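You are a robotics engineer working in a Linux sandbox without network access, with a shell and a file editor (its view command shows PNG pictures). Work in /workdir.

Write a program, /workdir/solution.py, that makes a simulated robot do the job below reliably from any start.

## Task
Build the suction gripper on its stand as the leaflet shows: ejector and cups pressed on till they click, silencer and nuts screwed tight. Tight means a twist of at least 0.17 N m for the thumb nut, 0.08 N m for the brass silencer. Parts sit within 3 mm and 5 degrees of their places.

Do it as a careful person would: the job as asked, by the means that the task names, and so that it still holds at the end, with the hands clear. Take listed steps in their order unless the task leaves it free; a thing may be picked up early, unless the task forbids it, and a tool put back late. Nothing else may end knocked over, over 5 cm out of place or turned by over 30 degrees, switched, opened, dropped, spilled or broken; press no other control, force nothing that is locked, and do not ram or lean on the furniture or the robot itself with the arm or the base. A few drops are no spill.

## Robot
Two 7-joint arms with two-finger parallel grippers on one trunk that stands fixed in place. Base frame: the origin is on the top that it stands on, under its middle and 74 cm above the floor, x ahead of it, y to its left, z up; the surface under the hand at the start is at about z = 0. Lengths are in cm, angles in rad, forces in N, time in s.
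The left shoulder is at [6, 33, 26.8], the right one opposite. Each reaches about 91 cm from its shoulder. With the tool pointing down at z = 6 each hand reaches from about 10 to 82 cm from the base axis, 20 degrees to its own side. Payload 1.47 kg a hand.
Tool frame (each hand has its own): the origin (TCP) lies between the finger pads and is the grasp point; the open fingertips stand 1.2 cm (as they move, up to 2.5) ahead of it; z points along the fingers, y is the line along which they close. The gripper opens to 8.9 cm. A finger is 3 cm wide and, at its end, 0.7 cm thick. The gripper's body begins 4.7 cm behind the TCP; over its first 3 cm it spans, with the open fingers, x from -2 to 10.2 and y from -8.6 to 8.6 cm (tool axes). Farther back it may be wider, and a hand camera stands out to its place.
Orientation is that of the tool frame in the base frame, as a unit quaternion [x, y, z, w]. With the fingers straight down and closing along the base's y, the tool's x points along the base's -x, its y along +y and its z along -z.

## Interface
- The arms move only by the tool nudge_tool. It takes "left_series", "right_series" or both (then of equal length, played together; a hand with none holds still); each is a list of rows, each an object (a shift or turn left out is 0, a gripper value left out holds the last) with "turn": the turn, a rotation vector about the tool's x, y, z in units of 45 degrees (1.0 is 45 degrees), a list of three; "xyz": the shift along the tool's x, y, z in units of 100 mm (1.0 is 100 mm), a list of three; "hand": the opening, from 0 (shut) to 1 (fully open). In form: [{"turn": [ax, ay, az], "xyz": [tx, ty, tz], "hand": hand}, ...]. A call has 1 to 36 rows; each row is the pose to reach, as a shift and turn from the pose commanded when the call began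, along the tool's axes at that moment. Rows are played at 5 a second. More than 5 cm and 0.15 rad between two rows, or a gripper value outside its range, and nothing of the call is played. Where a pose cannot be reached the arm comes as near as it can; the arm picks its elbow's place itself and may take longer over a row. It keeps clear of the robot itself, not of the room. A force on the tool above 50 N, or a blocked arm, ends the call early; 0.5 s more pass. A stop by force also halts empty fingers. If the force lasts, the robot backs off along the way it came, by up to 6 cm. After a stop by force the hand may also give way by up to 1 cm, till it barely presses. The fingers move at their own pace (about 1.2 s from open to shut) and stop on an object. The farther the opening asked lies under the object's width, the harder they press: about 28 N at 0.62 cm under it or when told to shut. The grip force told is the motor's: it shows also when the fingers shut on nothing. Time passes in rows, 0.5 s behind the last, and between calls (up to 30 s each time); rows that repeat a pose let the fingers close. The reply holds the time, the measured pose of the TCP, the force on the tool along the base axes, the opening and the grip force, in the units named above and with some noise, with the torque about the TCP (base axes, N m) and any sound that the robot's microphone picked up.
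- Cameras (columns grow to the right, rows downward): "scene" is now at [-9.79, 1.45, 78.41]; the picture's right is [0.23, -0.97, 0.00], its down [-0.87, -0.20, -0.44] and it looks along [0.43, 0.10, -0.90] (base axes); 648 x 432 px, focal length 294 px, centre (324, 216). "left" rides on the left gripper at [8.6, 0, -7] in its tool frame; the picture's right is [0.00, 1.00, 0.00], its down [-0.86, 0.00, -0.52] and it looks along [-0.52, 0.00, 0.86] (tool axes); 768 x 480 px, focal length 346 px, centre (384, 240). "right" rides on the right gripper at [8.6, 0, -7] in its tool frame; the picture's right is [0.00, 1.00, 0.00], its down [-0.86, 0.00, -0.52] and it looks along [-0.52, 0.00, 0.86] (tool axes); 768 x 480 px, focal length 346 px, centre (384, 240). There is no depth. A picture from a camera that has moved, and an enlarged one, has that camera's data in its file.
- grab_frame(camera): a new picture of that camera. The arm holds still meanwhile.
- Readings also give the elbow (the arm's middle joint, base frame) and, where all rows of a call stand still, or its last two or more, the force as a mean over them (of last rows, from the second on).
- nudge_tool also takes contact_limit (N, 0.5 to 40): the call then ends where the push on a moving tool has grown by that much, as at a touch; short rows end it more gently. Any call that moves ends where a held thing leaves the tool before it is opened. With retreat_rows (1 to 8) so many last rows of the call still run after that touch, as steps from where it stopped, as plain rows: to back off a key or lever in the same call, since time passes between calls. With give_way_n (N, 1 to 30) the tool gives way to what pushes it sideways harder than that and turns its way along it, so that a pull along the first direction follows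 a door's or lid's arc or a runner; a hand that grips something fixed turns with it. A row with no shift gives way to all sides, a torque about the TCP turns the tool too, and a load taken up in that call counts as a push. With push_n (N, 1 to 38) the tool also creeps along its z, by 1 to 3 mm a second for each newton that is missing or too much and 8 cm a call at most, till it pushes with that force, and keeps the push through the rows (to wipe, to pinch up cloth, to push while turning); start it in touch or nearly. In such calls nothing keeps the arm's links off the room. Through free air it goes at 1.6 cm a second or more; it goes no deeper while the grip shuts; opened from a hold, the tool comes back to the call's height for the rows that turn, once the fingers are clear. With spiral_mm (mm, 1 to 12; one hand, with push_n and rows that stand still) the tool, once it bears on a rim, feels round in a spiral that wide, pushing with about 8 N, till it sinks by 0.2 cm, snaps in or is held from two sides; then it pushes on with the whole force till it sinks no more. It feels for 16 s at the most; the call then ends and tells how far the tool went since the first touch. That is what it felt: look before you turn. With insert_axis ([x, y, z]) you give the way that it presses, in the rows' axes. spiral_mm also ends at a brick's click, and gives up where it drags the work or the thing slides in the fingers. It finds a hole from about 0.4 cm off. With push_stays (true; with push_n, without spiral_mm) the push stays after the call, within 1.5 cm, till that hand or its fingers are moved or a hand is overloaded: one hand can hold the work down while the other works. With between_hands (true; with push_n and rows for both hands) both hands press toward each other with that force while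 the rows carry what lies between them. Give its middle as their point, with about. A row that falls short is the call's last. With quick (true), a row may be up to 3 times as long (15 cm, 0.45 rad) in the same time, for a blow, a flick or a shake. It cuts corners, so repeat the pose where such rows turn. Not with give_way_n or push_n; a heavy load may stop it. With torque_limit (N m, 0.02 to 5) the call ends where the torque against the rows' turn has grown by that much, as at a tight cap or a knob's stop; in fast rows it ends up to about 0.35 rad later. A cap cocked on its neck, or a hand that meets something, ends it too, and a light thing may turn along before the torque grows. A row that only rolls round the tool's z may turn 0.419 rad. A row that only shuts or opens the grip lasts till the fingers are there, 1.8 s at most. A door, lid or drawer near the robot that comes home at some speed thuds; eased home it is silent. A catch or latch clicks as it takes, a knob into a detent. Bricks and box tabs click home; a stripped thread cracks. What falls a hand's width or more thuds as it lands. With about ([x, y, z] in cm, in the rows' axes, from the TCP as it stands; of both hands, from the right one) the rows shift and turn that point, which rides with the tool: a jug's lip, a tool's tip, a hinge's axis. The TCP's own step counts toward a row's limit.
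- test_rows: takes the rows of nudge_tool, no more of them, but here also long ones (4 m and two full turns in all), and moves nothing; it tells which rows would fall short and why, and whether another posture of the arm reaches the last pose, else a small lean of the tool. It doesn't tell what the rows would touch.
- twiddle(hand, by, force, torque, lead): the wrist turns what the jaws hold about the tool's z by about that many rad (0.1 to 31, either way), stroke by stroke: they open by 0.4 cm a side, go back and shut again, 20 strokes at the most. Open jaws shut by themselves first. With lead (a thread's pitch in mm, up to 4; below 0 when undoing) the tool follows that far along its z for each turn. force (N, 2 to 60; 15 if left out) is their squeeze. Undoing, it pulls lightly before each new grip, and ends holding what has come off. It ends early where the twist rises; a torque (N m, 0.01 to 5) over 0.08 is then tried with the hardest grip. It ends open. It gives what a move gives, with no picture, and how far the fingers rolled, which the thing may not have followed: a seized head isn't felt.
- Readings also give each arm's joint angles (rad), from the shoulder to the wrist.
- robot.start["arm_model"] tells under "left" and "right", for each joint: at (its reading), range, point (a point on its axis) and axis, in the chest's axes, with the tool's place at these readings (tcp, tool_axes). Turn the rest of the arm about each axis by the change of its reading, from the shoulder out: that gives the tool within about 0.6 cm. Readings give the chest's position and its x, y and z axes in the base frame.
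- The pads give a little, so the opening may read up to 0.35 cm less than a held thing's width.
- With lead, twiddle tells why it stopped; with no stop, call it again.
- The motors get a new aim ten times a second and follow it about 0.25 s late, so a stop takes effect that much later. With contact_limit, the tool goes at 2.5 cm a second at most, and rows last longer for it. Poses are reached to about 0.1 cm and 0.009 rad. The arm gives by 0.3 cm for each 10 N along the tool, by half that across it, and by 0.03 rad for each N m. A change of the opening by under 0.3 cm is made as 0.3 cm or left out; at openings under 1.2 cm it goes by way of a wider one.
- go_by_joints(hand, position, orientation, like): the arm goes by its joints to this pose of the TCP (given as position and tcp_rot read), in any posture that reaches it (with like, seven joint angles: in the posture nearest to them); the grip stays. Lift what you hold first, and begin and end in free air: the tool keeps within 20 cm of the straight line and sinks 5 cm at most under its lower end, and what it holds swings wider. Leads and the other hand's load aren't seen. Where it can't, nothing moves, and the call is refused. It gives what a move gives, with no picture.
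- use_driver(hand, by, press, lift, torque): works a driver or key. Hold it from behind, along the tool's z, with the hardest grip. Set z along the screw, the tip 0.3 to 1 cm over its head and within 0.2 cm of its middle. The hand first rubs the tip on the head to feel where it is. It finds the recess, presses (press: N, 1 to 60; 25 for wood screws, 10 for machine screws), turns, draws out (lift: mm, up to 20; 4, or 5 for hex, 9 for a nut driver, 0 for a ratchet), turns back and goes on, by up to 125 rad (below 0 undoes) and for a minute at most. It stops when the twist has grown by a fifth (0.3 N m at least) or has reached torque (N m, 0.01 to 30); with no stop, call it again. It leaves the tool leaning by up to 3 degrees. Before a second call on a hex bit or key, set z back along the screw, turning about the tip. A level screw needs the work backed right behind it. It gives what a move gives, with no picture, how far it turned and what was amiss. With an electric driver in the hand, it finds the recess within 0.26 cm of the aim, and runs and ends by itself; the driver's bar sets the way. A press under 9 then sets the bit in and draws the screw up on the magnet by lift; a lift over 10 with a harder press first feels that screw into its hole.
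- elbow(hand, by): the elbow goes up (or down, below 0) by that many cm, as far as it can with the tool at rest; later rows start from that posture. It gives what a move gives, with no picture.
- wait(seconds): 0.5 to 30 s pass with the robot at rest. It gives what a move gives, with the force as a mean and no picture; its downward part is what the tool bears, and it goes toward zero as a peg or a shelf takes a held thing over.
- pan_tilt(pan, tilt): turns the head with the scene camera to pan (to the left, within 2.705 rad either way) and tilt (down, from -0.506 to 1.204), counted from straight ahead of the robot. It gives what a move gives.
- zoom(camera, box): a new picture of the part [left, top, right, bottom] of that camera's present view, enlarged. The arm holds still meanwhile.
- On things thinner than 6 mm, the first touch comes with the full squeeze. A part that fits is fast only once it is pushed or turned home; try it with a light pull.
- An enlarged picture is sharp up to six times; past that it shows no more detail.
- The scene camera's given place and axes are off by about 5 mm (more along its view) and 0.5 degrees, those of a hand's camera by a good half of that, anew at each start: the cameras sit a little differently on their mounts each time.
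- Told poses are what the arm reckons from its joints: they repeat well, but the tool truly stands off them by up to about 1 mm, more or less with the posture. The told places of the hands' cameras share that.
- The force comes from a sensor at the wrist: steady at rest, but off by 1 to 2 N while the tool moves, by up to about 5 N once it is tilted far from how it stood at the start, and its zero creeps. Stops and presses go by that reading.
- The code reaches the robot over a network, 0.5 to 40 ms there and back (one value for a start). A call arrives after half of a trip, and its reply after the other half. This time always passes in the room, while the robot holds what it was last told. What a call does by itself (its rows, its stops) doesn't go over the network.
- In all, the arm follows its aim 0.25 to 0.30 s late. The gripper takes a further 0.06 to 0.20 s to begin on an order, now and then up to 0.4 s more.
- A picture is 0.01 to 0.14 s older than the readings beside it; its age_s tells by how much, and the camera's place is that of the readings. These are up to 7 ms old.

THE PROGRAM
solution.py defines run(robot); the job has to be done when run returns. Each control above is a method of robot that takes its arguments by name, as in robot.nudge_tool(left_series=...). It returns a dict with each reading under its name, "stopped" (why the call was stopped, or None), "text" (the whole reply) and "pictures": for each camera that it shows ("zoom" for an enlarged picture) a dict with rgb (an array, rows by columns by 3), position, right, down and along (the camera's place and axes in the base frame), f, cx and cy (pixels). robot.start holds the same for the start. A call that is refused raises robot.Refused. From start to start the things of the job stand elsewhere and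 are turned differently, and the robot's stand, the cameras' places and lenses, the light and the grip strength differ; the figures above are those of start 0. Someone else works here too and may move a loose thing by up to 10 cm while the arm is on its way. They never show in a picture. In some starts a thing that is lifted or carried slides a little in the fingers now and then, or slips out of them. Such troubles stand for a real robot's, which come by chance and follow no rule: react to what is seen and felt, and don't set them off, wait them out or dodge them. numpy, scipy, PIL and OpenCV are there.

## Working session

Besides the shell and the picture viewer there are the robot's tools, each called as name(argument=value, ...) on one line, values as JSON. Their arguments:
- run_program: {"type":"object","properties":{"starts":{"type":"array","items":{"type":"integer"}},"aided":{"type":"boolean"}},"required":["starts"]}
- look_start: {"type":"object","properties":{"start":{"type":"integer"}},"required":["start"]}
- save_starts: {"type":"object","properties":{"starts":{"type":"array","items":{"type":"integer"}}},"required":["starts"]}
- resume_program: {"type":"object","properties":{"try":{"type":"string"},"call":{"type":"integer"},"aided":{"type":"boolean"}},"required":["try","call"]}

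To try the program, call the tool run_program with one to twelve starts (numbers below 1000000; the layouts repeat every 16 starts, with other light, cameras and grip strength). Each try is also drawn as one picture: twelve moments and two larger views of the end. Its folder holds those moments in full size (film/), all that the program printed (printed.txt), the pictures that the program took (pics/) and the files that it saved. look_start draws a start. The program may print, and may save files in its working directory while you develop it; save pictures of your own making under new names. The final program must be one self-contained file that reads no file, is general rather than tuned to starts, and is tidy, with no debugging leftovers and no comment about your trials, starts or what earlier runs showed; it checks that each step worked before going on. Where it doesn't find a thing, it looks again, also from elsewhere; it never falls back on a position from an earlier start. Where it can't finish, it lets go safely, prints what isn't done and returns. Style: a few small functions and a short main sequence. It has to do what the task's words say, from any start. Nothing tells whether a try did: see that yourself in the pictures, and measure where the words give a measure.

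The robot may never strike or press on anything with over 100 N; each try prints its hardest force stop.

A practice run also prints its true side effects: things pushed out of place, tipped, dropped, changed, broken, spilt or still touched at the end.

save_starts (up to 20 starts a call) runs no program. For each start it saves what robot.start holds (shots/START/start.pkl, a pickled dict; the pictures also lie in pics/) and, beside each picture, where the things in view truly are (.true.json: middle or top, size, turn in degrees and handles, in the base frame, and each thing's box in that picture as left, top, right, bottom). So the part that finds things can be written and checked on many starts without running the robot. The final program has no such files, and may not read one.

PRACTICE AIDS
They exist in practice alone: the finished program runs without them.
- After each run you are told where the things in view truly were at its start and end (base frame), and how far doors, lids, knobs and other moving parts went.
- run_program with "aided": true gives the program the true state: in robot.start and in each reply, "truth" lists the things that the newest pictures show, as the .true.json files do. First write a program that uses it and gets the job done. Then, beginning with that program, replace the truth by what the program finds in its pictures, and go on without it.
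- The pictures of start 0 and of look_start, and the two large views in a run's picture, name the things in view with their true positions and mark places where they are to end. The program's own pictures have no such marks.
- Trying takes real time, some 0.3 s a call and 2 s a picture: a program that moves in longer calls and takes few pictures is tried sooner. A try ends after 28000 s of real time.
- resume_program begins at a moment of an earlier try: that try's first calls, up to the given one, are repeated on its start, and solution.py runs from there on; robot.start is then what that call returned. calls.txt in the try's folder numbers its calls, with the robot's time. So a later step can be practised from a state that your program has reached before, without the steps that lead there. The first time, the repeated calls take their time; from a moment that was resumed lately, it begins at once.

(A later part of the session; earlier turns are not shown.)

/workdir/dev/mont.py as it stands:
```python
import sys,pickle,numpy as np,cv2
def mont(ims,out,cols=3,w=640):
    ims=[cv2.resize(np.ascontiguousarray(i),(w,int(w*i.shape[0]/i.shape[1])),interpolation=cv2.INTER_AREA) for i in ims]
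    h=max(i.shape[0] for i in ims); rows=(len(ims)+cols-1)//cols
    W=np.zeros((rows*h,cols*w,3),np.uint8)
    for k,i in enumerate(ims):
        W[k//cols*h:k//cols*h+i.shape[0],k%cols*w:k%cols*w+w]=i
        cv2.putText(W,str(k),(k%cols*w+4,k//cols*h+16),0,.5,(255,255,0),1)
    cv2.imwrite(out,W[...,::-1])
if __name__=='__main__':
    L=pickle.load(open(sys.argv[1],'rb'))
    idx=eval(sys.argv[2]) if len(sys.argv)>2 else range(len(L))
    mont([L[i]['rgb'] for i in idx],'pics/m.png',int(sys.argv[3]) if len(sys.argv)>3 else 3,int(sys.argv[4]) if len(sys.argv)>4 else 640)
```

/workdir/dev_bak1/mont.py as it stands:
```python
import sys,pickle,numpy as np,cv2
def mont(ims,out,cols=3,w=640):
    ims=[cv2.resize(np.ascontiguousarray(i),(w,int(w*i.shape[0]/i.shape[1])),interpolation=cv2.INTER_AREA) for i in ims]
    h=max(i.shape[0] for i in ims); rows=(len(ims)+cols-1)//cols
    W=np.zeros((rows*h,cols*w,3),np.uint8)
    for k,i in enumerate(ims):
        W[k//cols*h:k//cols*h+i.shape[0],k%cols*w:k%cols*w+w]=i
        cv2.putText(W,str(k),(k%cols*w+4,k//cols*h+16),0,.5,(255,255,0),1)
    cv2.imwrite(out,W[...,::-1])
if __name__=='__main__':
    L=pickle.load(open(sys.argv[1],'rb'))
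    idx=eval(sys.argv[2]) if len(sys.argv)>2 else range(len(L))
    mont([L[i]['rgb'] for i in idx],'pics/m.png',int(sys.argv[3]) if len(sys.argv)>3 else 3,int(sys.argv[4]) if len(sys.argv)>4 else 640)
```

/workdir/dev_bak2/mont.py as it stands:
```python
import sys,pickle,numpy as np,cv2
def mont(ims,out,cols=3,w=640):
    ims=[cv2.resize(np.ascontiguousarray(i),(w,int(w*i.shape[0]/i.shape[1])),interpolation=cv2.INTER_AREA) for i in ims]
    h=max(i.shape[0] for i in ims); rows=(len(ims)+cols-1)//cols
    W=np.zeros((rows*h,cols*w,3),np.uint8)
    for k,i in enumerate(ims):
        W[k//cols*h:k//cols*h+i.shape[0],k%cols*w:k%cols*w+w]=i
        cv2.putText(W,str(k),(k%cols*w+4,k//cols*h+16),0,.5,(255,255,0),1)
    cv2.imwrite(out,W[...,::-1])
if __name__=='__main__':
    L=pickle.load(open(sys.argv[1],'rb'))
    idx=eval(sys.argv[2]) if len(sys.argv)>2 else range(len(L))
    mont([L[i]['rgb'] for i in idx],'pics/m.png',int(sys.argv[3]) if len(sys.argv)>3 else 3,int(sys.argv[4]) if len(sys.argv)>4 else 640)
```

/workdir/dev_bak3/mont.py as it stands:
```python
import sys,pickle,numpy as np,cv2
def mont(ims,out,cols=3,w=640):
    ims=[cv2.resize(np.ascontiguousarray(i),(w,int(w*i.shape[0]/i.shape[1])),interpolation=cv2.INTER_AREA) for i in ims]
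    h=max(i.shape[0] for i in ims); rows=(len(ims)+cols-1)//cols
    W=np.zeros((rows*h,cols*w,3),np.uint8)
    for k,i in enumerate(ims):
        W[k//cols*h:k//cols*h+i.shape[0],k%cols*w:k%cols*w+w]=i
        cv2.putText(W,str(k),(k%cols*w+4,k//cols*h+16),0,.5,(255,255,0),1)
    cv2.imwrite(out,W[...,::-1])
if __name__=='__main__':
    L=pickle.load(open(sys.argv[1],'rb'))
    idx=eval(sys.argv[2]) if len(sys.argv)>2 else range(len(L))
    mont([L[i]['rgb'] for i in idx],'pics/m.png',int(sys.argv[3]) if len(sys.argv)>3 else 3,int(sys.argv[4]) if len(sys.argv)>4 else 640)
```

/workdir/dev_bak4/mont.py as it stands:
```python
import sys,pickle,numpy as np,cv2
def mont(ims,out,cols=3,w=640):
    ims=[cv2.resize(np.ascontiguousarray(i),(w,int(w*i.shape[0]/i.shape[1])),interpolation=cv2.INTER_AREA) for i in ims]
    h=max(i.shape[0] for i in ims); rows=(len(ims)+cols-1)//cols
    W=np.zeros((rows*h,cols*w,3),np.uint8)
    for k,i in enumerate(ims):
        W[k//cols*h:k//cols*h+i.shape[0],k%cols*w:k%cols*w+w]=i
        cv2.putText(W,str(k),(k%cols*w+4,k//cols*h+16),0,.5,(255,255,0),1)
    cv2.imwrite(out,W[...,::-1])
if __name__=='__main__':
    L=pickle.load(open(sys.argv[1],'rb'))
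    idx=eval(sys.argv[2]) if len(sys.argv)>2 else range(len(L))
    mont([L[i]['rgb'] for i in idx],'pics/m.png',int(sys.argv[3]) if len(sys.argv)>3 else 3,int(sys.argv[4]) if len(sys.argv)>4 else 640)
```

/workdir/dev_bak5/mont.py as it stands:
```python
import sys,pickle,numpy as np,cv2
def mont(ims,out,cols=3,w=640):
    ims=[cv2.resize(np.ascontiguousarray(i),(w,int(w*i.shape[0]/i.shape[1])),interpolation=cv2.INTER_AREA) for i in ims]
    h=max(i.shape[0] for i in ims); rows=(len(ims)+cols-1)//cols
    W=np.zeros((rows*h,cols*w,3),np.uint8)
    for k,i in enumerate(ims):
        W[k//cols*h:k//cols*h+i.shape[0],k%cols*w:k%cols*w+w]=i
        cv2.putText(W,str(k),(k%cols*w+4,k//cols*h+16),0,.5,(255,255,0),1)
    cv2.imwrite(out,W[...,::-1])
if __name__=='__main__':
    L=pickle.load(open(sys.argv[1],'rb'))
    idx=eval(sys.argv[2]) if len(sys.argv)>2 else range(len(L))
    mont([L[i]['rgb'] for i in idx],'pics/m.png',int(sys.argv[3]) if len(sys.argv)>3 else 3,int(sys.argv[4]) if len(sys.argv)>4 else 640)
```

```bash
cd /workdir; sed -n '/===== mount ejector/,/===== mount silencer/p' runs/040_start103/debug.txt | cut -c1-300; grep -c REFUSED runs/040_start10[34]/debug.txt; grep "find: thumb" runs/040_start104/debug.txt
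```

```text
===== mount ejector cpu 122s
   #59 149s go_by r  p[36.0, -45.96, 59.99] F[0.3, -0.2, 0.1] gap 4.01/0.1  
   #60 155s go_by l  p[27.12, -27.48, 16.76] F[-0.4, -0.1, -0.4] gap 8.87/0.0  
   #61 158s nudge l {'contact_limit': 8} p[27.29, -27.5, 10.78] F[-0.2, -0.2, -0.2] gap 8.19/0.1  
find: ejector 3.7 [ 27.2 -27.7   1.9] t89; -0.3 [ 25.6 -24.6   1.1] t90 (2.2s)
look_at: True [ 26.5  -26.64   1.78] yaw -146.4 tilt 84.7 pic 16 (2.3s)
   #63 161s nudge l  p[26.74, -27.31, 8.69] F[-0.1, -0.1, -0.1] gap 6.8/0.0  
   #64 164s nudge l {'contact_limit': 5} p[27.14, -27.63, 3.77] F[-0.4, 0.0, -0.2] gap 6.8/0.1  
   #65 166s nudge l  p[27.19, -27.64, 3.7] F[-0.4, -0.1, -0.1] gap 5.51/27.8  
   #66 169s nudge l  p[27.16, -27.63, 18.55] F[-0.5, -0.3, -0.8] gap 5.51/27.5  
   #67 175s go_by l  p[33.99, 0.35, 32.22] F[-0.2, -0.3, -0.7] gap 5.51/27.4  
check_hold: ejector [-0.27  0.07  0.69] [-0.2  8.7  0.2] share 0.28 score 3.6 pic 17 (2.8s)
   #69 180s nudge l  p[34.02, 1.19, 32.29] F[-0.3, -0.3, -0.7] gap 5.51/27.4  
   #70 183s go_by r  p[34.02, -9.72, 39.69] F[0.0, 0.1, 0.4] gap 4.01/0.1  
   #71 184s nudge r  p[34.0, -7.49, 37.53] F[0.0, 0.3, 0.5] gap 3.67/0.0  
   #73 185s nudge r  p[34.06, -5.91, 36.31] F[0.0, 0.0, 0.4] gap 3.67/0.1  
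   #74 188s nudge r {'contact_limit': 5} p[34.1, -2.42, 32.7] F[0.0, 0.4, 0.5] gap 3.67/0.1  
   #75 190s nudge r  p[34.18, -2.52, 32.83] F[-0.1, -1.5, 3.7] gap 2.41/27.8  
   #76 192s nudge l  p[33.98, 1.21, 32.3] F[-0.2, -0.2, -0.4] gap 6.39/0.0  
   #77 194s nudge l  p[34.01, 9.27, 38.23] F[-0.5, -0.4, -0.6] gap 6.39/0.2  
   #78 197s go_by l  p[35.99, 46.03, 60.06] F[-0.5, -0.3, -0.4] gap 6.39/0.2  
   #79 201s go_by r  p[34.87, -0.04, 19.26] F[0.7, -0.2, -0.1] gap 2.31/27.9  
   #80 204s nudge r {'contact_limit': 8} p[34.93, 0.05, 12.06] F[0.4, -0.6, 0.0] gap 2.31/27.9  
check_hold: ejector [ 0.03 -0.09  0.01] [-0.5 -2.1  0.8] share 0.25 score 1.2 pic 19 (3.0s)
seat_as_seen: [-0.01  0.01 -0.02] [ 0.  0. -0.] share 0.50 score 2.2 pic 19 (0.3s)
   #82 209s nudge r  p[35.01, 0.15, 10.77] F[0.4, -0.5, 0.1] gap 2.31/27.6  
   #83 211s nudge r {'contact_limit': 4} p[35.04, 0.16, 10.56] F[0.4, -0.7, 0.7] gap 2.31/27.6 stopped in row 5 (right hand): TOUCH 
   #84 219s nudge r {'push_n': 8, 'spiral_mm': 4} p[34.94, -0.18, 10.3] F[0.3, -0.8, 1.8] gap 2.31/28.1 stopped in row 3 (right hand): it sank and bears again, or is held from two sides the right tool went since the first touch: [-0.12, -0.33, -0.27]
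check_hold: ejector [ 0.03  0.09 -0.04] [-0.7 -0.6  0.6] share 0.30 score 1.7 pic 20 (2.7s)
lower: False off [-0.13 -0.28  0.38] (2.7s)
   #86 224s nudge r  p[34.9, -0.2, 19.47] F[0.5, -0.7, -0.3] gap 2.31/28.2  
   #87 225s go_by r  p[35.07, 0.04, 19.49] F[0.6, -0.4, -0.1] gap 2.31/28.1  
   #88 229s nudge r {'contact_limit': 8} p[35.08, 0.03, 12.04] F[0.6, -0.2, 0.2] gap 2.31/28.2  
check_hold: ejector [-0.01 -0.02 -0.01] [-1.  -0.4  0.6] share 0.31 score 2.0 pic 21 (2.7s)
seat_as_seen: [-0.    0.04 -0.01] [-0.  0.  0.] share 0.50 score 2.2 pic 21 (0.3s)
   #90 233s nudge r  p[35.06, 0.18, 10.68] F[0.2, -0.2, 0.2] gap 2.31/27.5  
   #91 235s nudge r {'contact_limit': 4} p[35.08, 0.18, 10.54] F[0.0, -0.6, 0.1] gap 2.31/28.4 stopped in row 5 (right hand): TOUCH 
   #92 249s nudge r {'push_n': 8, 'spiral_mm': 4} p[34.97, -0.2, 10.29] F[0.5, 0.3, 1.7] gap 2.31/27.8 stopped in row 3 (right hand): it sank and bears again, or is held from two sides the right tool went since the first touch: [-0.11, -0.43, -0.24]
check_hold: ejector [-0.04  0.08  0.03] [-1.6 -0.1  1.1] share 0.38 score 2.8 pic 22 (2.7s)
lower: True off [-0.05 -0.19  0.34] (2.8s)
   #94 254s nudge r {'push_n': 38} p[35.02, -0.18, 10.16] F[-13.6, -14.8, 38.7] gap 2.31/27.5  
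   #95 255s nudge r  p[35.02, -0.19, 10.16] F[-2.8, -4.7, 13.7] gap 2.31/28.2  
   #96 256s nudge r  p[35.01, -0.17, 10.19] F[0.2, -1.0, 5.4] gap 2.31/27.5  
   #97 257s nudge r  p[35.02, -0.18, 10.23] F[0.3, 0.2, 1.5] gap 2.31/27.6  
   #98 258s nudge r  p[35.01, -0.19, 10.27] F[0.8, 0.6, 0.3] gap 2.31/27.6  
   #99 259s nudge r  p[35.01, -0.2, 10.38] F[0.5, -0.1, 0.1] gap 2.31/28.1  
   #100 260s nudge r  p[35.0, -0.17, 10.44] F[0.2, -0.2, 0.3] gap 2.31/27.3  
   #101 261s nudge r  p[35.0, -0.19, 10.52] F[0.3, -0.3, 0.1] gap 2.31/27.8  
   #102 262s nudge r  p[34.99, -0.18, 10.61] F[0.5, -0.2, 0.0] gap 2.31/28.4  
   #103 263s nudge r  p[35.0, -0.17, 10.71] F[0.4, -0.1, 0.0] gap 2.31/27.6  
   #104 264s nudge r  p[35.02, -0.17, 10.78] F[0.3, -0.1, 0.0] gap 2.31/28.3  
   #105 265s nudge r  p[35.0, -0.18, 10.89] F[0.3, -0.1, 0.1] gap 2.31/28.5  
   #106 266s nudge r  p[35.0, -0.17, 10.97] F[0.3, 0.0, 0.1] gap 2.31/27.9  
   #107 266s nudge r  p[35.03, -0.15, 11.02] F[0.1, -0.1, 0.3] gap 2.31/27.8  
   #108 268s nudge r  p[35.01, -0.16, 11.13] F[0.1, 0.0, 0.2] gap 2.31/27.5  
press: False (0.0s)
Setback: the ejector does not go onto its seat.
   #109 270s nudge r  p[34.96, -0.17, 19.57] F[0.2, -0.2, 0.3] gap 2.31/28.1  
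   #110 271s go_by r  p[15.03, -8.9, 19.62] F[0.6, -0.1, 0.2] gap 2.31/27.7  
   #111 277s nudge r {'contact_limit': 8} p[15.09, -8.94, 6.77] F[0.6, 0.0, 0.4] gap 2.31/27.7  
   #112 281s nudge r {'contact_limit': 3} p[15.16, -8.77, 3.86] F[0.2, -0.2, 0.8] gap 2.31/28.2 stopped in row 17 (right hand): TOUCH 
   #113 283s nudge r  p[15.15, -8.88, 3.85] F[0.3, -0.4, 0.1] gap 3.4/0.0  
   #114 286s nudge r  p[15.08, -8.94, 18.18] F[0.5, -0.3, 0.3] gap 3.4/0.0  
   #115 290s go_by r  p[35.97, -46.08, 60.04] F[0.3, -0.4, 0.0] gap 3.4/0.0  
find: holder 8.3 [ 37.1 -22.4   0.7] t0 (2.5s)
find: cup arm 5.3 [45.2  4.4  2.6] t1; 4.8 [34.4 19.   2.6] t0; 0.5 [41.  -0.5  1.7] t92 (12.0s)
find: suction cup 6.6 [ 51.1 -20.8   1.1] t0; 6.6 [21.4 -0.   1.1] t0; 6.5 [48.6 -9.7  1.1] t0; 6.3 [ 30.5 -10.2   1.1] t0 (9.0s)
find: silencer 4.9 [23.6 12.3  0.8] t90 (2.2s)
find: thumb nut 10.2 [43.8 20.3  0.7] t1; 10.2 [50.5 14.7  0.7] t0; 4.7 [57.8 30.2  1. ] t44 (10.6s)
find: ejector 6.8 [15.2 -9.   1.4] t1; 2.0 [ 13.4 -10.5   1.4] t0 (12.4s)
   #122 324s go_by r  p[15.15, -8.76, 18.01] F[0.5, -0.4, 0.4] gap 3.4/0.0  
   #123 328s nudge r {'contact_limit': 8} p[15.14, -8.83, 10.66] F[0.2, -0.3, 0.5] gap 5.2/0.0  
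find: ejector 8.9 [15.1 -9.   1.4] t0; 0.1 [13.7 -7.1  1.2] t168 (3.3s)
look_at: True [15.1  -8.99  0.02] yaw 4.5 tilt 0.4 pic 29 (3.4s)
   #125 333s nudge r  p[15.12, -8.9, 8.69] F[0.5, -0.3, 0.3] gap 3.81/0.0  
   #126 336s nudge r {'contact_limit': 5} p[15.16, -8.98, 3.61] F[0.7, -0.2, 0.2] gap 3.81/0.0  
   #127 338s nudge r  p[15.16, -8.98, 3.61] F[0.8, -0.1, 0.4] gap 2.21/27.7  
   #128 341s nudge r  p[15.16, -9.03, 19.1] F[0.6, -0.2, -0.3] gap 2.21/28.2  
   #129 343s go_by r  p[34.99, -0.02, 19.06] F[0.5, -0.2, -0.2] gap 2.21/28.0  
   #130 346s nudge r {'contact_limit': 8} p[35.04, -0.07, 11.94] F[0.5, -0.2, -0.2] gap 2.21/27.5  
check_hold: ejector [-0.    0.01  0.01] [ 0.1 -0.3 -0.4] share 0.64 score 6.1 pic 30 (3.2s)
seat_as_seen: [ 0.01  0.   -0.01] [-0.  0. -0.] share 0.51 score 2.2 pic 30 (0.3s)
   #132 352s nudge r  p[35.1, 0.0, 10.56] F[0.5, -0.2, -0.1] gap 2.21/28.0  
   #133 353s nudge r  p[35.03, -0.01, 10.63] F[0.4, 0.0, -0.2] gap 2.21/28.0  
   #134 355s nudge r {'contact_limit': 4} p[35.09, -0.02, 9.95] F[0.3, -0.1, 1.0] gap 2.21/28.0 stopped in row 9 (right hand): TOUCH 
lower: True off [0.02 0.01 0.15] (0.0s)
   #135 358s nudge r {'push_n': 32} p[35.06, 0.0, 9.81] F[-10.8, -12.4, 31.3] gap 2.21/28.0  heard: snap
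press: True (0.0s)
   #136 360s nudge r  p[35.06, -0.01, 9.81] F[0.5, -0.2, 0.5] gap 3.4/0.1  
   #137 362s nudge r  p[35.07, 0.02, 13.37] F[0.5, -0.4, 0.5] gap 3.4/0.2  
look_on_seat: [-0.    0.02  0.03] [-0.2  0.1 -0. ] share 0.59 score 6.8 pic 31 (0.2s)
===== mount silencer cpu 198s
runs/040_start103/debug.txt:8
runs/040_start104/debug.txt:0
find: thumb nut 10.6 [34.1 41.9  0.7] t0; 9.4 [20.4 -1.6  0.7] t0; 5.3 [ 17.3 -12.5   1. ] t44 (10.1s)
find: thumb nut 10.8 [34.1 41.9  0.7] t1; 9.4 [20.4 -1.6  0.7] t0; 4.6 [53.9 34.1  1.2] t90 (9.5s)
find: thumb nut 10.2 [20.4 -1.6  0.8] t0 (1.3s)
find: thumb nut 10.7 [34.1 41.9  0.7] t0; 9.4 [20.5 -1.7  0.7] t0; 4.7 [53.9 34.6  1.2] t90 (8.9s)
find: thumb nut 9.5 [20.6 -1.8  0.8] t0 (1.2s)
find: thumb nut 9.3 [33.9 41.9  0.8] t0 (1.2s)
find: thumb nut 10.1 [37.8 35.1  0.7] t1; 4.7 [53.8 34.6  1.2] t90; 3.7 [32.2 12.1  1.3] t90 (7.8s)
find: thumb nut 9.0 [37.7 35.1  0.8] t0 (1.1s)
```

```bash
cd /workdir; sed -n '/===== clear/,/===== mount ejector/p' runs/040_start103/debug.txt | cut -c1-220; python3 dev/mont.py runs/040_start103/log.pkl "[16,17,18,19,20,22]" 3 640
```

```text
===== clear_round_stand  cpu 60s
   #37 91s go_by r  p[39.39, -14.54, 17.5] F[-0.1, 0.7, 0.6] gap 8.87/0.0  
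   #38 96s nudge r {'contact_limit': 8} p[39.39, -14.42, 6.37] F[-0.2, 0.3, 0.7] gap 5.81/0.0  
find: silencer 8.4 [39.3 -7.3  0.8] t90 (1.0s)
look_at: True [37.94 -7.48  0.8 ] yaw 96.7 tilt 90.1 pic 15 (1.0s)
   #40 98s nudge r  p[39.94, -12.67, 5.31] F[-0.2, 0.3, 0.8] gap 3.6/0.0  
   #41 102s nudge r {'contact_limit': 5} p[39.44, -8.35, 2.85] F[-0.2, 0.2, 0.6] gap 3.6/0.1  
   #42 103s nudge r  p[39.45, -8.36, 2.86] F[-0.1, 0.2, 0.9] gap 2.79/28.0  
   #43 105s nudge r  p[40.19, -14.34, 6.45] F[-0.2, 0.2, 0.2] gap 2.79/28.2  
   #44 108s nudge r  p[40.19, -14.37, 18.69] F[-0.2, 0.2, 0.3] gap 2.79/27.7  
   REFUSED go_by_joints right [22.96 11.89 18.77] [ 1.6   0.1   0.    2.29 -1.25  1.14  2.3 ] it found no way there; nothing moved
   REFUSED go_by_joints right [22.96 11.89 18.77] [ 1.34  0.11  0.27  2.29 -1.27  1.16  2.3 ] it found no way there; nothing moved
   #45 110s go_by r  p[40.2, -14.39, 28.74] F[-0.1, 0.2, 0.6] gap 2.79/28.0  
   REFUSED go_by_joints right [22.96 11.89 28.77] [ 1.61 -0.07  0.01  2.22 -1.15  1.24  2.06] it found no way there; nothing moved
   #46 111s go_by r  p[40.24, -14.37, 38.77] F[-0.3, 0.5, 0.1] gap 2.79/27.8  
   REFUSED go_by_joints right [22.96 11.89 28.77] [ 1.34 -0.08  0.27  2.22 -1.13  1.23  2.05] it found no way there; nothing moved
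   #47 113s go_by r  p[32.02, -14.99, 39.97] F[0.2, -0.3, -0.1] gap 2.79/28.0  
   REFUSED go_by_joints right [22.96 11.89 18.77] [ 1.6   0.1   0.    2.29 -1.25  1.14  2.3 ] it found no way there; nothing moved
   #48 114s go_by r  p[32.03, -14.98, 39.99] F[0.3, -0.2, -0.1] gap 2.79/27.5  
   REFUSED go_by_joints right [22.96 11.89 18.77] [ 1.34  0.11  0.27  2.29 -1.27  1.16  2.3 ] it found no way there; nothing moved
   #49 115s go_by r  p[32.02, -15.01, 50.01] F[0.3, -0.3, -0.4] gap 2.79/27.9  
   #50 117s go_by r  p[32.02, -14.99, 40.0] F[0.4, -0.4, -0.1] gap 2.79/28.5  
   REFUSED go_by_joints right [22.96 11.89 28.77] [ 1.61 -0.07  0.01  2.22 -1.15  1.24  2.06] it found no way there; nothing moved
   #51 118s go_by r  p[32.02, -14.99, 40.02] F[0.4, -0.3, 0.0] gap 2.79/28.3  
   REFUSED go_by_joints right [22.96 11.89 28.77] [ 1.34 -0.08  0.27  2.22 -1.13  1.23  2.05] it found no way there; nothing moved
   #52 124s go_by r  p[24.98, -35.01, 30.0] F[0.2, -0.1, -0.2] gap 2.79/28.1  
   #53 128s go_by r  p[22.89, 11.89, 18.76] F[0.7, -1.0, 0.2] gap 2.79/28.1  
   #54 134s nudge r {'contact_limit': 8} p[22.98, 11.82, 5.83] F[0.3, -1.0, 0.5] gap 2.79/27.9  
   #55 138s nudge r {'contact_limit': 3} p[22.98, 11.93, 2.85] F[0.3, -1.1, 1.4] gap 2.79/28.2 stopped in row 18 (right hand): TOUCH 
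   #56 139s nudge r  p[22.98, 11.93, 2.84] F[0.4, -1.1, 1.0] gap 4.01/0.1  
   #57 141s nudge r  p[18.67, 11.37, 5.35] F[0.5, -1.1, 0.7] gap 4.01/0.1  right hand out of reach, approached as far as the arm can: row 4 (row 4: the arm would meet the robot's body; short by 0.6 cm and 0.0 rad)
   #58 143s nudge r  p[18.7, 11.45, 18.09] F[0.4, -0.9, 0.6] gap 4.01/0.0  
===== mount ejector cpu 122s
```

View /workdir/pics/m.png

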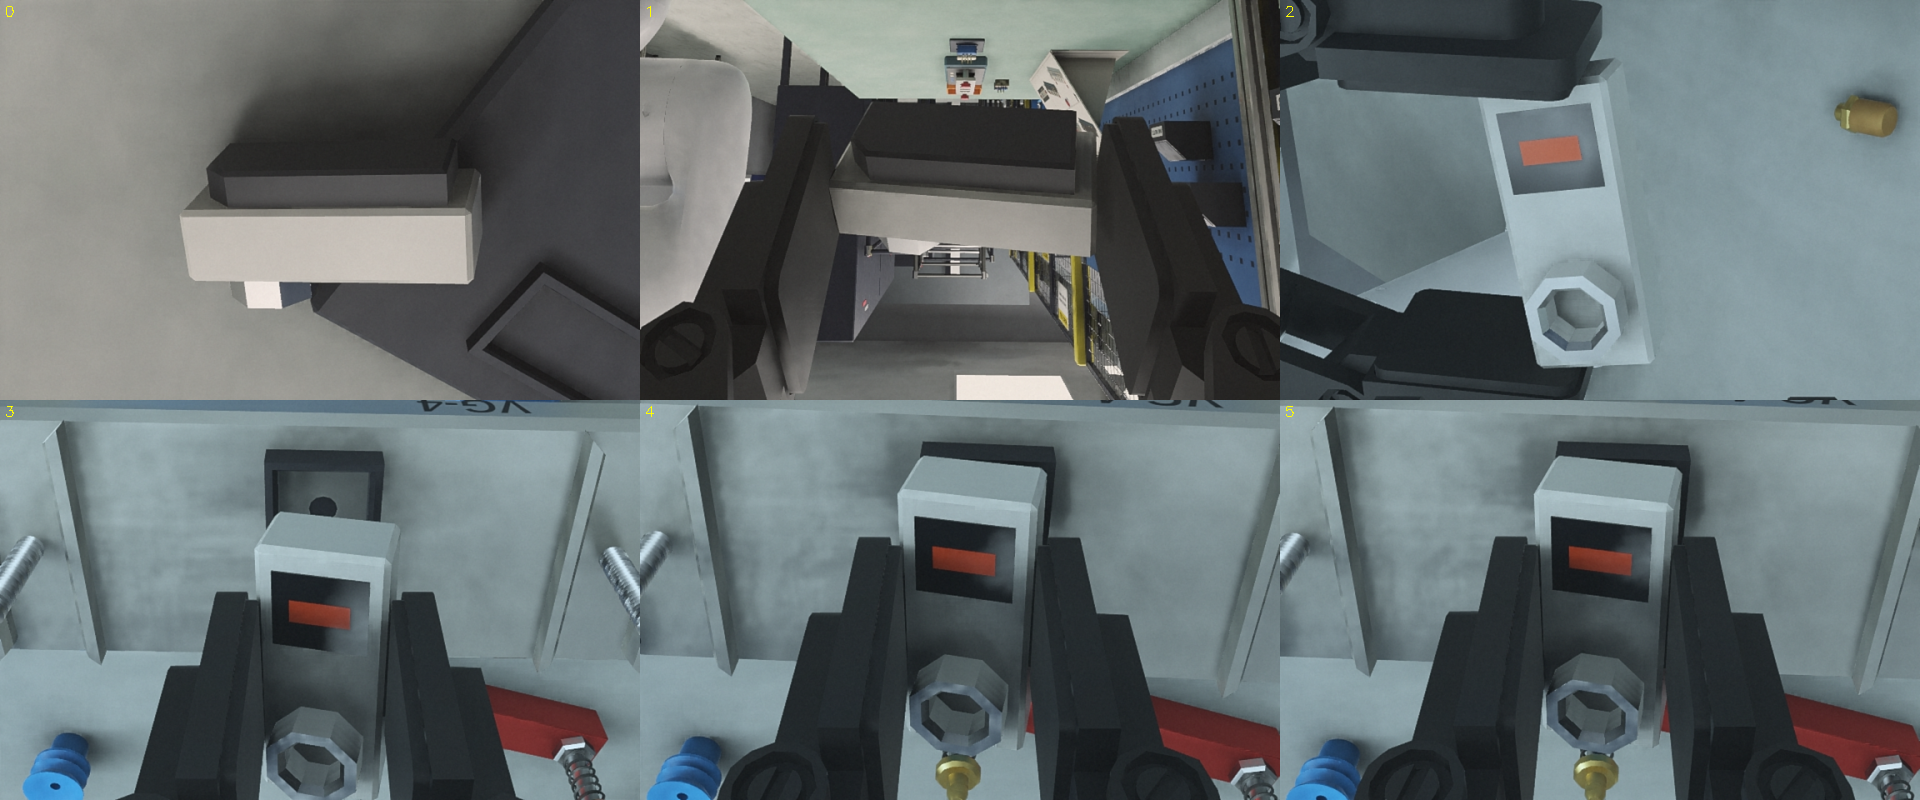

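run_program(starts=[110,111,112,113,114,115,116,117,118,119,120,121])

```text
start 110: the program ran to its end; ended at 1046 s after 269 calls; force stops 0; side effects: none; picture: runs/041_start110/film.png
truly, at the start (base frame, cm): cup arm middle [33.9, 23.5, 2.6], turned -87.0 degrees; cup arm middle [38.8, 18.4, 2.6], turned 97.0 degrees; thumb nut middle [22.6, -2.6, 0.8], turned 150.0 degrees; suction cup middle [23.6, -7.6, 1.1], turned 174.0 degrees; suction cup middle [27.7, 6.9, 1.1], turned -131.0 degrees; thumb nut middle [50.5, 4.3, 0.8], turned 59.0 degrees; suction cup middle [41.1, -22.8, 1.9], turned -58.0 degrees; suction cup middle [49.2, -22.5, 1.1], turned -140.0 degrees; vacuum ejector middle [14.3, -10.6, 1.1], turned 168.0 degrees; brass silencer middle [34.5, 7.6, 0.8], turned -41.0 degrees; cup holder middle [36.7, -26.9, 0.7], turned -89.0 degrees; leaflet middle [67.2, -1.2, 13.3], turned -82.0 degrees
truly, at the end (base frame, cm): cup arm middle [35.1, -11.4, 8.7], turned -90.0 degrees; cup arm middle [35.0, 1.4, 8.7], turned 90.0 degrees; thumb nut middle [35.0, 1.4, 8.3], turned 139.0 degrees; suction cup middle [40.0, 1.4, 11.7], turned -154.0 degrees; suction cup middle [30.0, 1.3, 11.7], turned -131.0 degrees; thumb nut middle [35.0, -11.4, 8.3], turned -26.0 degrees; suction cup middle [40.1, -11.4, 11.7], turned -44.0 degrees; suction cup middle [30.1, -11.4, 11.7], turned -126.0 degrees; vacuum ejector middle [35.0, -5.0, 7.6], turned -90.0 degrees; brass silencer middle [36.3, -5.0, 9.7], turned 38.0 degrees
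#44 Setback: the ejector slipped out of the fingers.
#269 The suction gripper is built.

start 111: the program ran to its end; ended at 1026 s after 238 calls; force stops 0; side effects: none; picture: runs/041_start111/film.png
truly, at the start (base frame, cm): cup arm middle [39.3, 13.6, 2.6], turned -82.0 degrees; cup arm middle [49.6, 27.9, 2.6], turned -179.0 degrees; thumb nut middle [26.7, 11.3, 0.8], turned 14.0 degrees; suction cup middle [50.3, -9.5, 1.1], turned 25.0 degrees; suction cup middle [49.6, -1.2, 1.1], turned -81.0 degrees; thumb nut middle [44.5, 27.1, 0.8], turned 135.0 degrees; suction cup middle [24.5, -8.9, 1.1], turned 155.0 degrees; suction cup middle [43.1, -6.5, 1.1], turned 128.0 degrees; vacuum ejector middle [46.8, -31.6, 1.5], turned -1.0 degrees; brass silencer middle [34.9, -42.3, 0.8], turned -56.0 degrees; cup holder middle [36.1, -25.1, 0.7], turned -91.0 degrees; leaflet middle [66.3, -2.3, 13.3], turned -93.0 degrees
truly, at the end (base frame, cm): cup arm middle [35.0, 6.4, 8.7], turned -90.0 degrees; cup arm middle [35.0, -6.4, 8.7], turned -90.0 degrees; thumb nut middle [35.0, 6.4, 8.3], turned -9.0 degrees; suction cup middle [30.0, -6.4, 11.7], turned 41.0 degrees; suction cup middle [40.0, -6.4, 11.7], turned -81.0 degrees; thumb nut middle [35.0, -6.4, 8.3], turned 67.0 degrees; suction cup middle [30.0, 6.4, 11.7], turned -129.0 degrees; suction cup middle [40.0, 6.4, 11.7], turned 144.0 degrees; vacuum ejector middle [35.0, 0.0, 7.6], turned -90.0 degrees; brass silencer middle [36.3, 0.0, 9.7], turned -23.0 degrees
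#238 The suction gripper is built.

start 112: the program ran to its end; ended at 1086 s after 266 calls; force stops 0; side effects: none; picture: runs/041_start112/film.png
truly, at the start (base frame, cm): cup arm middle [37.7, 8.7, 2.6], turned -132.0 degrees; cup arm middle [24.1, 31.0, 2.6], turned -68.0 degrees; thumb nut middle [33.5, 27.9, 0.8], turned -10.0 degrees; suction cup middle [32.0, -13.0, 1.9], turned -66.0 degrees; suction cup middle [10.5, 15.3, 1.1], turned 26.0 degrees; thumb nut middle [41.3, 31.3, 0.8], turned -90.0 degrees; suction cup middle [28.8, 2.4, 1.1], turned 91.0 degrees; suction cup middle [42.5, -3.6, 1.1], turned -107.0 degrees; vacuum ejector middle [13.1, 5.8, 1.1], turned -116.0 degrees; brass silencer middle [25.0, -22.9, 0.8], turned 144.0 degrees; leaflet middle [57.2, 23.6, 13.3], turned -82.0 degrees; cup holder middle [27.0, -7.5, 0.7], turned -90.0 degrees
truly, at the end (base frame, cm): cup arm middle [25.1, 21.4, 8.7], turned 90.0 degrees; cup arm middle [25.0, 8.6, 8.7], turned -90.0 degrees; thumb nut middle [25.0, 21.4, 8.3], turned 47.0 degrees; suction cup middle [20.0, 8.6, 11.7], turned -6.0 degrees; suction cup middle [20.1, 21.4, 11.7], turned 10.0 degrees; thumb nut middle [25.0, 8.6, 8.3], turned 180.0 degrees; suction cup middle [30.1, 21.4, 11.7], turned 136.0 degrees; suction cup middle [30.0, 8.6, 11.7], turned -94.0 degrees; vacuum ejector middle [25.0, 15.0, 7.6], turned -90.0 degrees; brass silencer middle [26.3, 15.0, 9.7], turned 92.0 degrees
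#266 The suction gripper is built.

start 113: the simulator could not run this start; take another

start 114: the program ran to its end; ended at 1538 s after 432 calls; force stops 0; side effects: none; picture: runs/041_start114/film.png
truly, at the start (base frame, cm): cup arm middle [30.8, 26.0, 2.6], turned 70.0 degrees; cup arm middle [31.0, 41.1, 2.6], turned -11.0 degrees; thumb nut middle [12.4, 11.9, 0.8], turned -72.0 degrees; suction cup middle [18.2, 9.3, 1.1], turned -89.0 degrees; suction cup middle [43.9, 15.7, 1.1], turned 29.0 degrees; thumb nut middle [17.4, 22.2, 0.8], turned 91.0 degrees; suction cup middle [11.9, -16.3, 1.9], turned 85.0 degrees; suction cup middle [38.1, 0.5, 1.1], turned -45.0 degrees; vacuum ejector middle [31.2, -29.9, 1.1], turned -80.0 degrees; brass silencer middle [24.7, 12.4, 1.8], turned 41.0 degrees; leaflet middle [61.2, 9.1, 13.3], turned -99.0 degrees; cup holder middle [20.9, -12.7, 0.7], turned -100.0 degrees
truly, at the end (base frame, cm): cup arm middle [30.1, 16.4, 8.7], turned -90.0 degrees; cup arm middle [30.0, 3.6, 8.7], turned -90.0 degrees; thumb nut middle [30.0, 16.4, 8.3], turned -23.0 degrees; suction cup middle [35.0, 3.6, 11.7], turned -155.0 degrees; suction cup middle [25.1, 16.3, 11.7], turned 31.0 degrees; thumb nut middle [30.0, 3.6, 8.3], turned -82.0 degrees; suction cup middle [25.0, 3.6, 11.7], turned 130.0 degrees; suction cup middle [35.1, 16.4, 11.7], turned -62.0 degrees; vacuum ejector middle [30.0, 10.0, 7.6], turned -90.0 degrees; brass silencer middle [31.3, 10.0, 9.7], turned 31.0 degrees
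#157 Setback: the thumb nut does not go onto its seat.
#174 Setback: the right arm has no free way.
#203 Setback: the thumb nut does not go onto its seat.
#249 Setback: the right arm has no free way.
#301 Setback: the fingers missed the suction cup.
#353 Setback: the suction cup slipped out of the fingers.
#414 The suction gripper is built.

start 115: the program ran to its end; ended at 1248 s after 289 calls; force stops 0; side effects: none; picture: runs/041_start115/film.png
truly, at the start (base frame, cm): cup arm middle [14.1, 22.0, 2.6], turned 122.0 degrees; cup arm middle [25.1, 33.8, 2.6], turned 36.0 degrees; thumb nut middle [49.2, 13.3, 0.8], turned -166.0 degrees; suction cup middle [36.3, -22.6, 1.1], turned -118.0 degrees; suction cup middle [42.0, -15.4, 1.9], turned 78.0 degrees; thumb nut middle [49.0, 23.8, 0.8], turned -83.0 degrees; suction cup middle [12.6, -8.3, 1.1], turned -11.0 degrees; suction cup middle [20.1, 6.2, 1.1], turned -87.0 degrees; vacuum ejector middle [35.3, 0.0, 1.9], turned 69.0 degrees; brass silencer middle [42.2, 4.0, 0.8], turned -12.0 degrees; cup holder middle [37.0, -7.5, 0.7], turned -90.0 degrees; leaflet middle [66.9, 22.9, 13.3], turned -98.0 degrees
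truly, at the end (base frame, cm): cup arm middle [35.1, 8.6, 8.7], turned 90.0 degrees; cup arm middle [34.9, 21.4, 8.7], turned -90.0 degrees; thumb nut middle [35.0, 21.4, 8.3], turned -157.0 degrees; suction cup middle [30.1, 8.6, 11.7], turned -73.0 degrees; suction cup middle [29.9, 21.4, 11.7], turned 78.0 degrees; thumb nut middle [35.0, 8.6, 8.3], turned -73.0 degrees; suction cup middle [40.1, 8.6, 11.7], turned -41.0 degrees; suction cup middle [39.9, 21.4, 11.7], turned -40.0 degrees; vacuum ejector middle [35.0, 15.0, 7.6], turned -90.0 degrees; brass silencer middle [36.3, 15.0, 9.7], turned -35.0 degrees
#187 Setback: the fingers missed the thumb nut.
#289 The suction gripper is built.

start 116: the program ran to its end; ended at 1106 s after 250 calls; force stops 0; side effects: none; picture: runs/041_start116/film.png
truly, at the start (base frame, cm): cup arm middle [47.5, 13.7, 2.6], turned -111.0 degrees; cup arm middle [37.1, 43.1, 2.6], turned 87.0 degrees; thumb nut middle [51.3, 25.2, 0.8], turned 67.0 degrees; suction cup middle [51.1, 5.1, 1.1], turned -162.0 degrees; suction cup middle [44.3, 3.6, 1.1], turned 7.0 degrees; thumb nut middle [34.5, 26.4, 0.8], turned 20.0 degrees; suction cup middle [20.8, 16.1, 1.1], turned -21.0 degrees; suction cup middle [20.1, 4.0, 1.1], turned -34.0 degrees; vacuum ejector middle [29.1, -19.3, 1.6], turned -166.0 degrees; brass silencer middle [41.1, -2.8, 1.6], turned 113.0 degrees; cup holder middle [36.9, -10.1, 0.7], turned -76.0 degrees; leaflet middle [66.0, 6.5, 13.3], turned -93.0 degrees
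truly, at the end (base frame, cm): cup arm middle [35.0, 21.4, 8.7], turned 90.0 degrees; cup arm middle [35.0, 8.6, 8.7], turned 90.0 degrees; thumb nut middle [35.0, 8.6, 8.3], turned 39.0 degrees; suction cup middle [30.0, 8.6, 11.7], turned -178.0 degrees; suction cup middle [30.0, 21.4, 11.7], turned -7.0 degrees; thumb nut middle [35.0, 21.4, 8.3], turned 68.0 degrees; suction cup middle [40.0, 21.4, 11.7], turned -65.0 degrees; suction cup middle [40.0, 8.6, 11.7], turned 23.0 degrees; vacuum ejector middle [35.0, 15.0, 7.6], turned -90.0 degrees; brass silencer middle [36.3, 15.0, 9.7], turned 84.0 degrees
#250 The suction gripper is built.

start 117: the program ran to its end; ended at 1310 s after 298 calls; force stops 0; side effects: none; picture: runs/041_start117/film.png
truly, at the start (base frame, cm): cup arm middle [46.5, 4.1, 2.6], turned 119.0 degrees; cup arm middle [24.0, 18.2, 2.6], turned 84.0 degrees; thumb nut middle [27.6, 34.4, 0.8], turned -175.0 degrees; suction cup middle [20.9, -20.7, 1.1], turned -158.0 degrees; suction cup middle [21.8, -11.3, 1.1], turned 82.0 degrees; thumb nut middle [45.3, 13.5, 0.8], turned 129.0 degrees; suction cup middle [29.7, -4.9, 1.1], turned 91.0 degrees; suction cup middle [38.8, -5.2, 1.1], turned 112.0 degrees; vacuum ejector middle [49.3, -23.7, 1.1], turned 104.0 degrees; brass silencer middle [23.0, 7.4, 0.8], turned 37.0 degrees; leaflet middle [65.5, 14.9, 13.3], turned -96.0 degrees; cup holder middle [37.0, -17.5, 0.7], turned -90.0 degrees
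truly, at the end (base frame, cm): cup arm middle [35.0, 11.4, 8.7], turned 90.0 degrees; cup arm middle [35.1, -1.4, 8.7], turned 90.0 degrees; thumb nut middle [35.0, -1.4, 8.3], turned -161.0 degrees; suction cup middle [30.1, -1.5, 11.7], turned 31.0 degrees; suction cup middle [40.1, -1.4, 11.7], turned 96.0 degrees; thumb nut middle [35.0, 11.4, 8.3], turned 1.0 degrees; suction cup middle [30.0, 11.4, 11.7], turned 60.0 degrees; suction cup middle [40.0, 11.4, 11.7], turned -34.0 degrees; vacuum ejector middle [35.0, 5.0, 7.6], turned -90.0 degrees; brass silencer middle [36.3, 5.0, 9.7], turned 38.0 degrees
#253 Setback: the suction cup sits askew in the fingers.
#298 The suction gripper is built.

start 118: the simulator could not run this start; take another

start 119: the program ran to its end; ended at 1321 s after 341 calls; force stops 0; side effects: none; picture: runs/041_start119/film.png
truly, at the start (base frame, cm): cup arm middle [45.3, 4.5, 2.6], turned 164.0 degrees; cup arm middle [34.4, 19.2, 2.6], turned -115.0 degrees; thumb nut middle [43.8, 20.5, 0.8], turned 56.0 degrees; suction cup middle [48.6, -9.7, 1.1], turned 65.0 degrees; suction cup middle [21.4, -0.1, 1.1], turned -9.0 degrees; thumb nut middle [50.6, 14.8, 0.8], turned -176.0 degrees; suction cup middle [30.5, -10.2, 1.1], turned 54.0 degrees; suction cup middle [51.1, -20.8, 1.1], turned 52.0 degrees; vacuum ejector middle [27.5, -27.9, 1.7], turned -180.0 degrees; brass silencer middle [39.3, -7.4, 0.8], turned 96.0 degrees; cup holder middle [37.0, -22.5, 0.7], turned -90.0 degrees; leaflet middle [65.9, 8.7, 13.3], turned -89.0 degrees
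truly, at the end (base frame, cm): cup arm middle [34.9, 6.4, 8.8], turned -90.0 degrees; cup arm middle [35.0, -6.4, 8.8], turned -90.0 degrees; thumb nut middle [35.0, -6.4, 8.3], turned -36.0 degrees; suction cup middle [29.9, 6.4, 11.7], turned 129.0 degrees; suction cup middle [39.9, 6.4, 11.7], turned -85.0 degrees; thumb nut middle [35.0, 6.4, 8.3], turned 178.0 degrees; suction cup middle [40.0, -6.4, 11.7], turned 118.0 degrees; suction cup middle [30.0, -6.4, 11.7], turned 82.0 degrees; vacuum ejector middle [35.0, 0.0, 7.6], turned -90.0 degrees; brass silencer middle [36.3, 0.0, 9.7], turned 128.0 degrees
#45 Setback: the silencer slipped out of the fingers.
#63 Setback: the silencer slipped out of the fingers.
#164 Setback: the cup arm slipped out of the fingers.
#167 Setback: the cup arm is not on its seat.
#257 Setback: the suction cup sits askew in the fingers.
#341 The suction gripper is built.

start 120: the program ran to its end; ended at 1123 s after 248 calls; force stops 0; side effects: none; picture: runs/041_start120/film.png
truly, at the start (base frame, cm): cup arm middle [34.8, 28.9, 2.6], turned -75.0 degrees; cup arm middle [18.0, 21.3, 2.6], turned -86.0 degrees; thumb nut middle [20.5, -1.6, 0.8], turned 29.0 degrees; suction cup middle [35.0, -23.1, 1.9], turned 128.0 degrees; suction cup middle [31.6, 17.1, 1.1], turned -106.0 degrees; thumb nut middle [33.9, 41.7, 0.8], turned 79.0 degrees; suction cup middle [44.8, -2.7, 1.1], turned 159.0 degrees; suction cup middle [45.6, -10.6, 1.1], turned -121.0 degrees; vacuum ejector middle [16.7, -11.0, 1.1], turned 29.0 degrees; brass silencer middle [37.6, 17.7, 0.8], turned -162.0 degrees; cup holder middle [32.0, -17.5, 0.7], turned -90.0 degrees; leaflet middle [60.4, 13.0, 13.3], turned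 -91.0 degrees
truly, at the end (base frame, cm): cup arm middle [30.1, -1.4, 8.7], turned -90.0 degrees; cup arm middle [30.0, 11.4, 8.7], turned -90.0 degrees; thumb nut middle [30.0, 11.4, 8.3], turned 110.0 degrees; suction cup middle [25.1, -1.4, 11.7], turned 143.0 degrees; suction cup middle [35.0, 11.4, 11.7], turned -63.0 degrees; thumb nut middle [30.0, -1.4, 8.3], turned -64.0 degrees; suction cup middle [25.0, 11.4, 11.7], turned 172.0 degrees; suction cup middle [35.1, -1.4, 11.7], turned -106.0 degrees; vacuum ejector middle [30.0, 5.0, 7.6], turned -90.0 degrees; brass silencer middle [31.3, 5.0, 9.7], turned 82.0 degrees
#248 The suction gripper is built.

start 121: the simulator could not run this start; take another
```

```bash
cd /workdir; md5sum solution.py final_candidate_1.py; tail -3 solution.py; ls runs | tail -13; for s in 113 118 121; do echo "-- $s"; ls runs/041_start$s 2>&1 | head; tail -3 runs/041_start$s/debug.txt 2>/dev/null | cut -c1-200; done; df -h /workdir /tmp | cat; free -m; du -sh runs
```

```text
83c4cead3a6b16326a78dc4338d17d66  solution.py
4a7e39227f9ee0fcf451b1f3b1af09d4  final_candidate_1.py
def run(robot):
    try: _run(Spy(robot))
    finally: dump()
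040_start104
041_start110
041_start111
041_start112
041_start113
041_start114
041_start115
041_start116
041_start117
041_start118
041_start119
041_start120
041_start121
-- 113
debug.txt
pics
printed.txt
solution.py
state_0.pkl
calibrate: scene n3 mount [ 0.01 -0.02 -0.1 ] [-0.1 -0.3  0.3] stand [34.99 -4.97  0.  ] yaw -0.2 tilt 0.0 share 0.26 (0.3s)
find: holder 8.0 [ 29.8 -31.4   0.7] t0; 0.9 [ 64.9 -14.8   0.7] t0 (3.2s)
find: cup arm 6.3 [24.  13.3  2.6] t1; 5.8 [43.8 -5.6  2.6] t0; -0.0 [44.5  5.3  2.5] t0 (16.6s)
-- 118
debug.txt
pics
printed.txt
solution.py
state_0.pkl
find: suction cup 6.7 [26.  17.3  1.1] t0; 6.7 [46.3  3.2  1.1] t0; 6.6 [ 51.3 -12.3   1.1] t1; 6.6 [44.6 -2.8  1.1] t0; 2.8 [47.   0.9  1.1] t88 (12.9s)
find: silencer 5.8 [ 39.1 -29.8   0.8] t90 (3.3s)
find: thumb nut 10.2 [40.1 18.   0.7] t0; 10.1 [45.  10.6  0.7] t1; 4.0 [33.1 12.3  1.2] t90 (55.7s)
-- 121
debug.txt
pics
printed.txt
solution.py
state_0.pkl
find: holder 8.7 [ 36.8 -12.3   0.7] t0; 0.2 [64.1 13.2  0.7] t0 (3.0s)
find: cup arm 5.8 [31.3 34.8  2.6] t1; 4.1 [44.5 12.8  2.6] t0; 0.2 [40.5 15.5  1.7] t92 (14.8s)
find: suction cup 8.0 [ 29.3 -18.    1.9] t0; 7.7 [ 31.2 -10.    1.9] t0; 6.3 [24.3  3.   1.1] t0; 6.3 [27.5 22.4  1.1] t0 (53.3s)
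Filesystem      Size  Used Avail Use% Mounted on
/dev/vda        252G   12G   70G  15% /
/dev/vda        252G   12G   70G  15% /
               total        used        free      shared  buff/cache   available
Mem:            3984         316        3747          13          89        3668
Swap:              0           0           0
9.8G	runs
```

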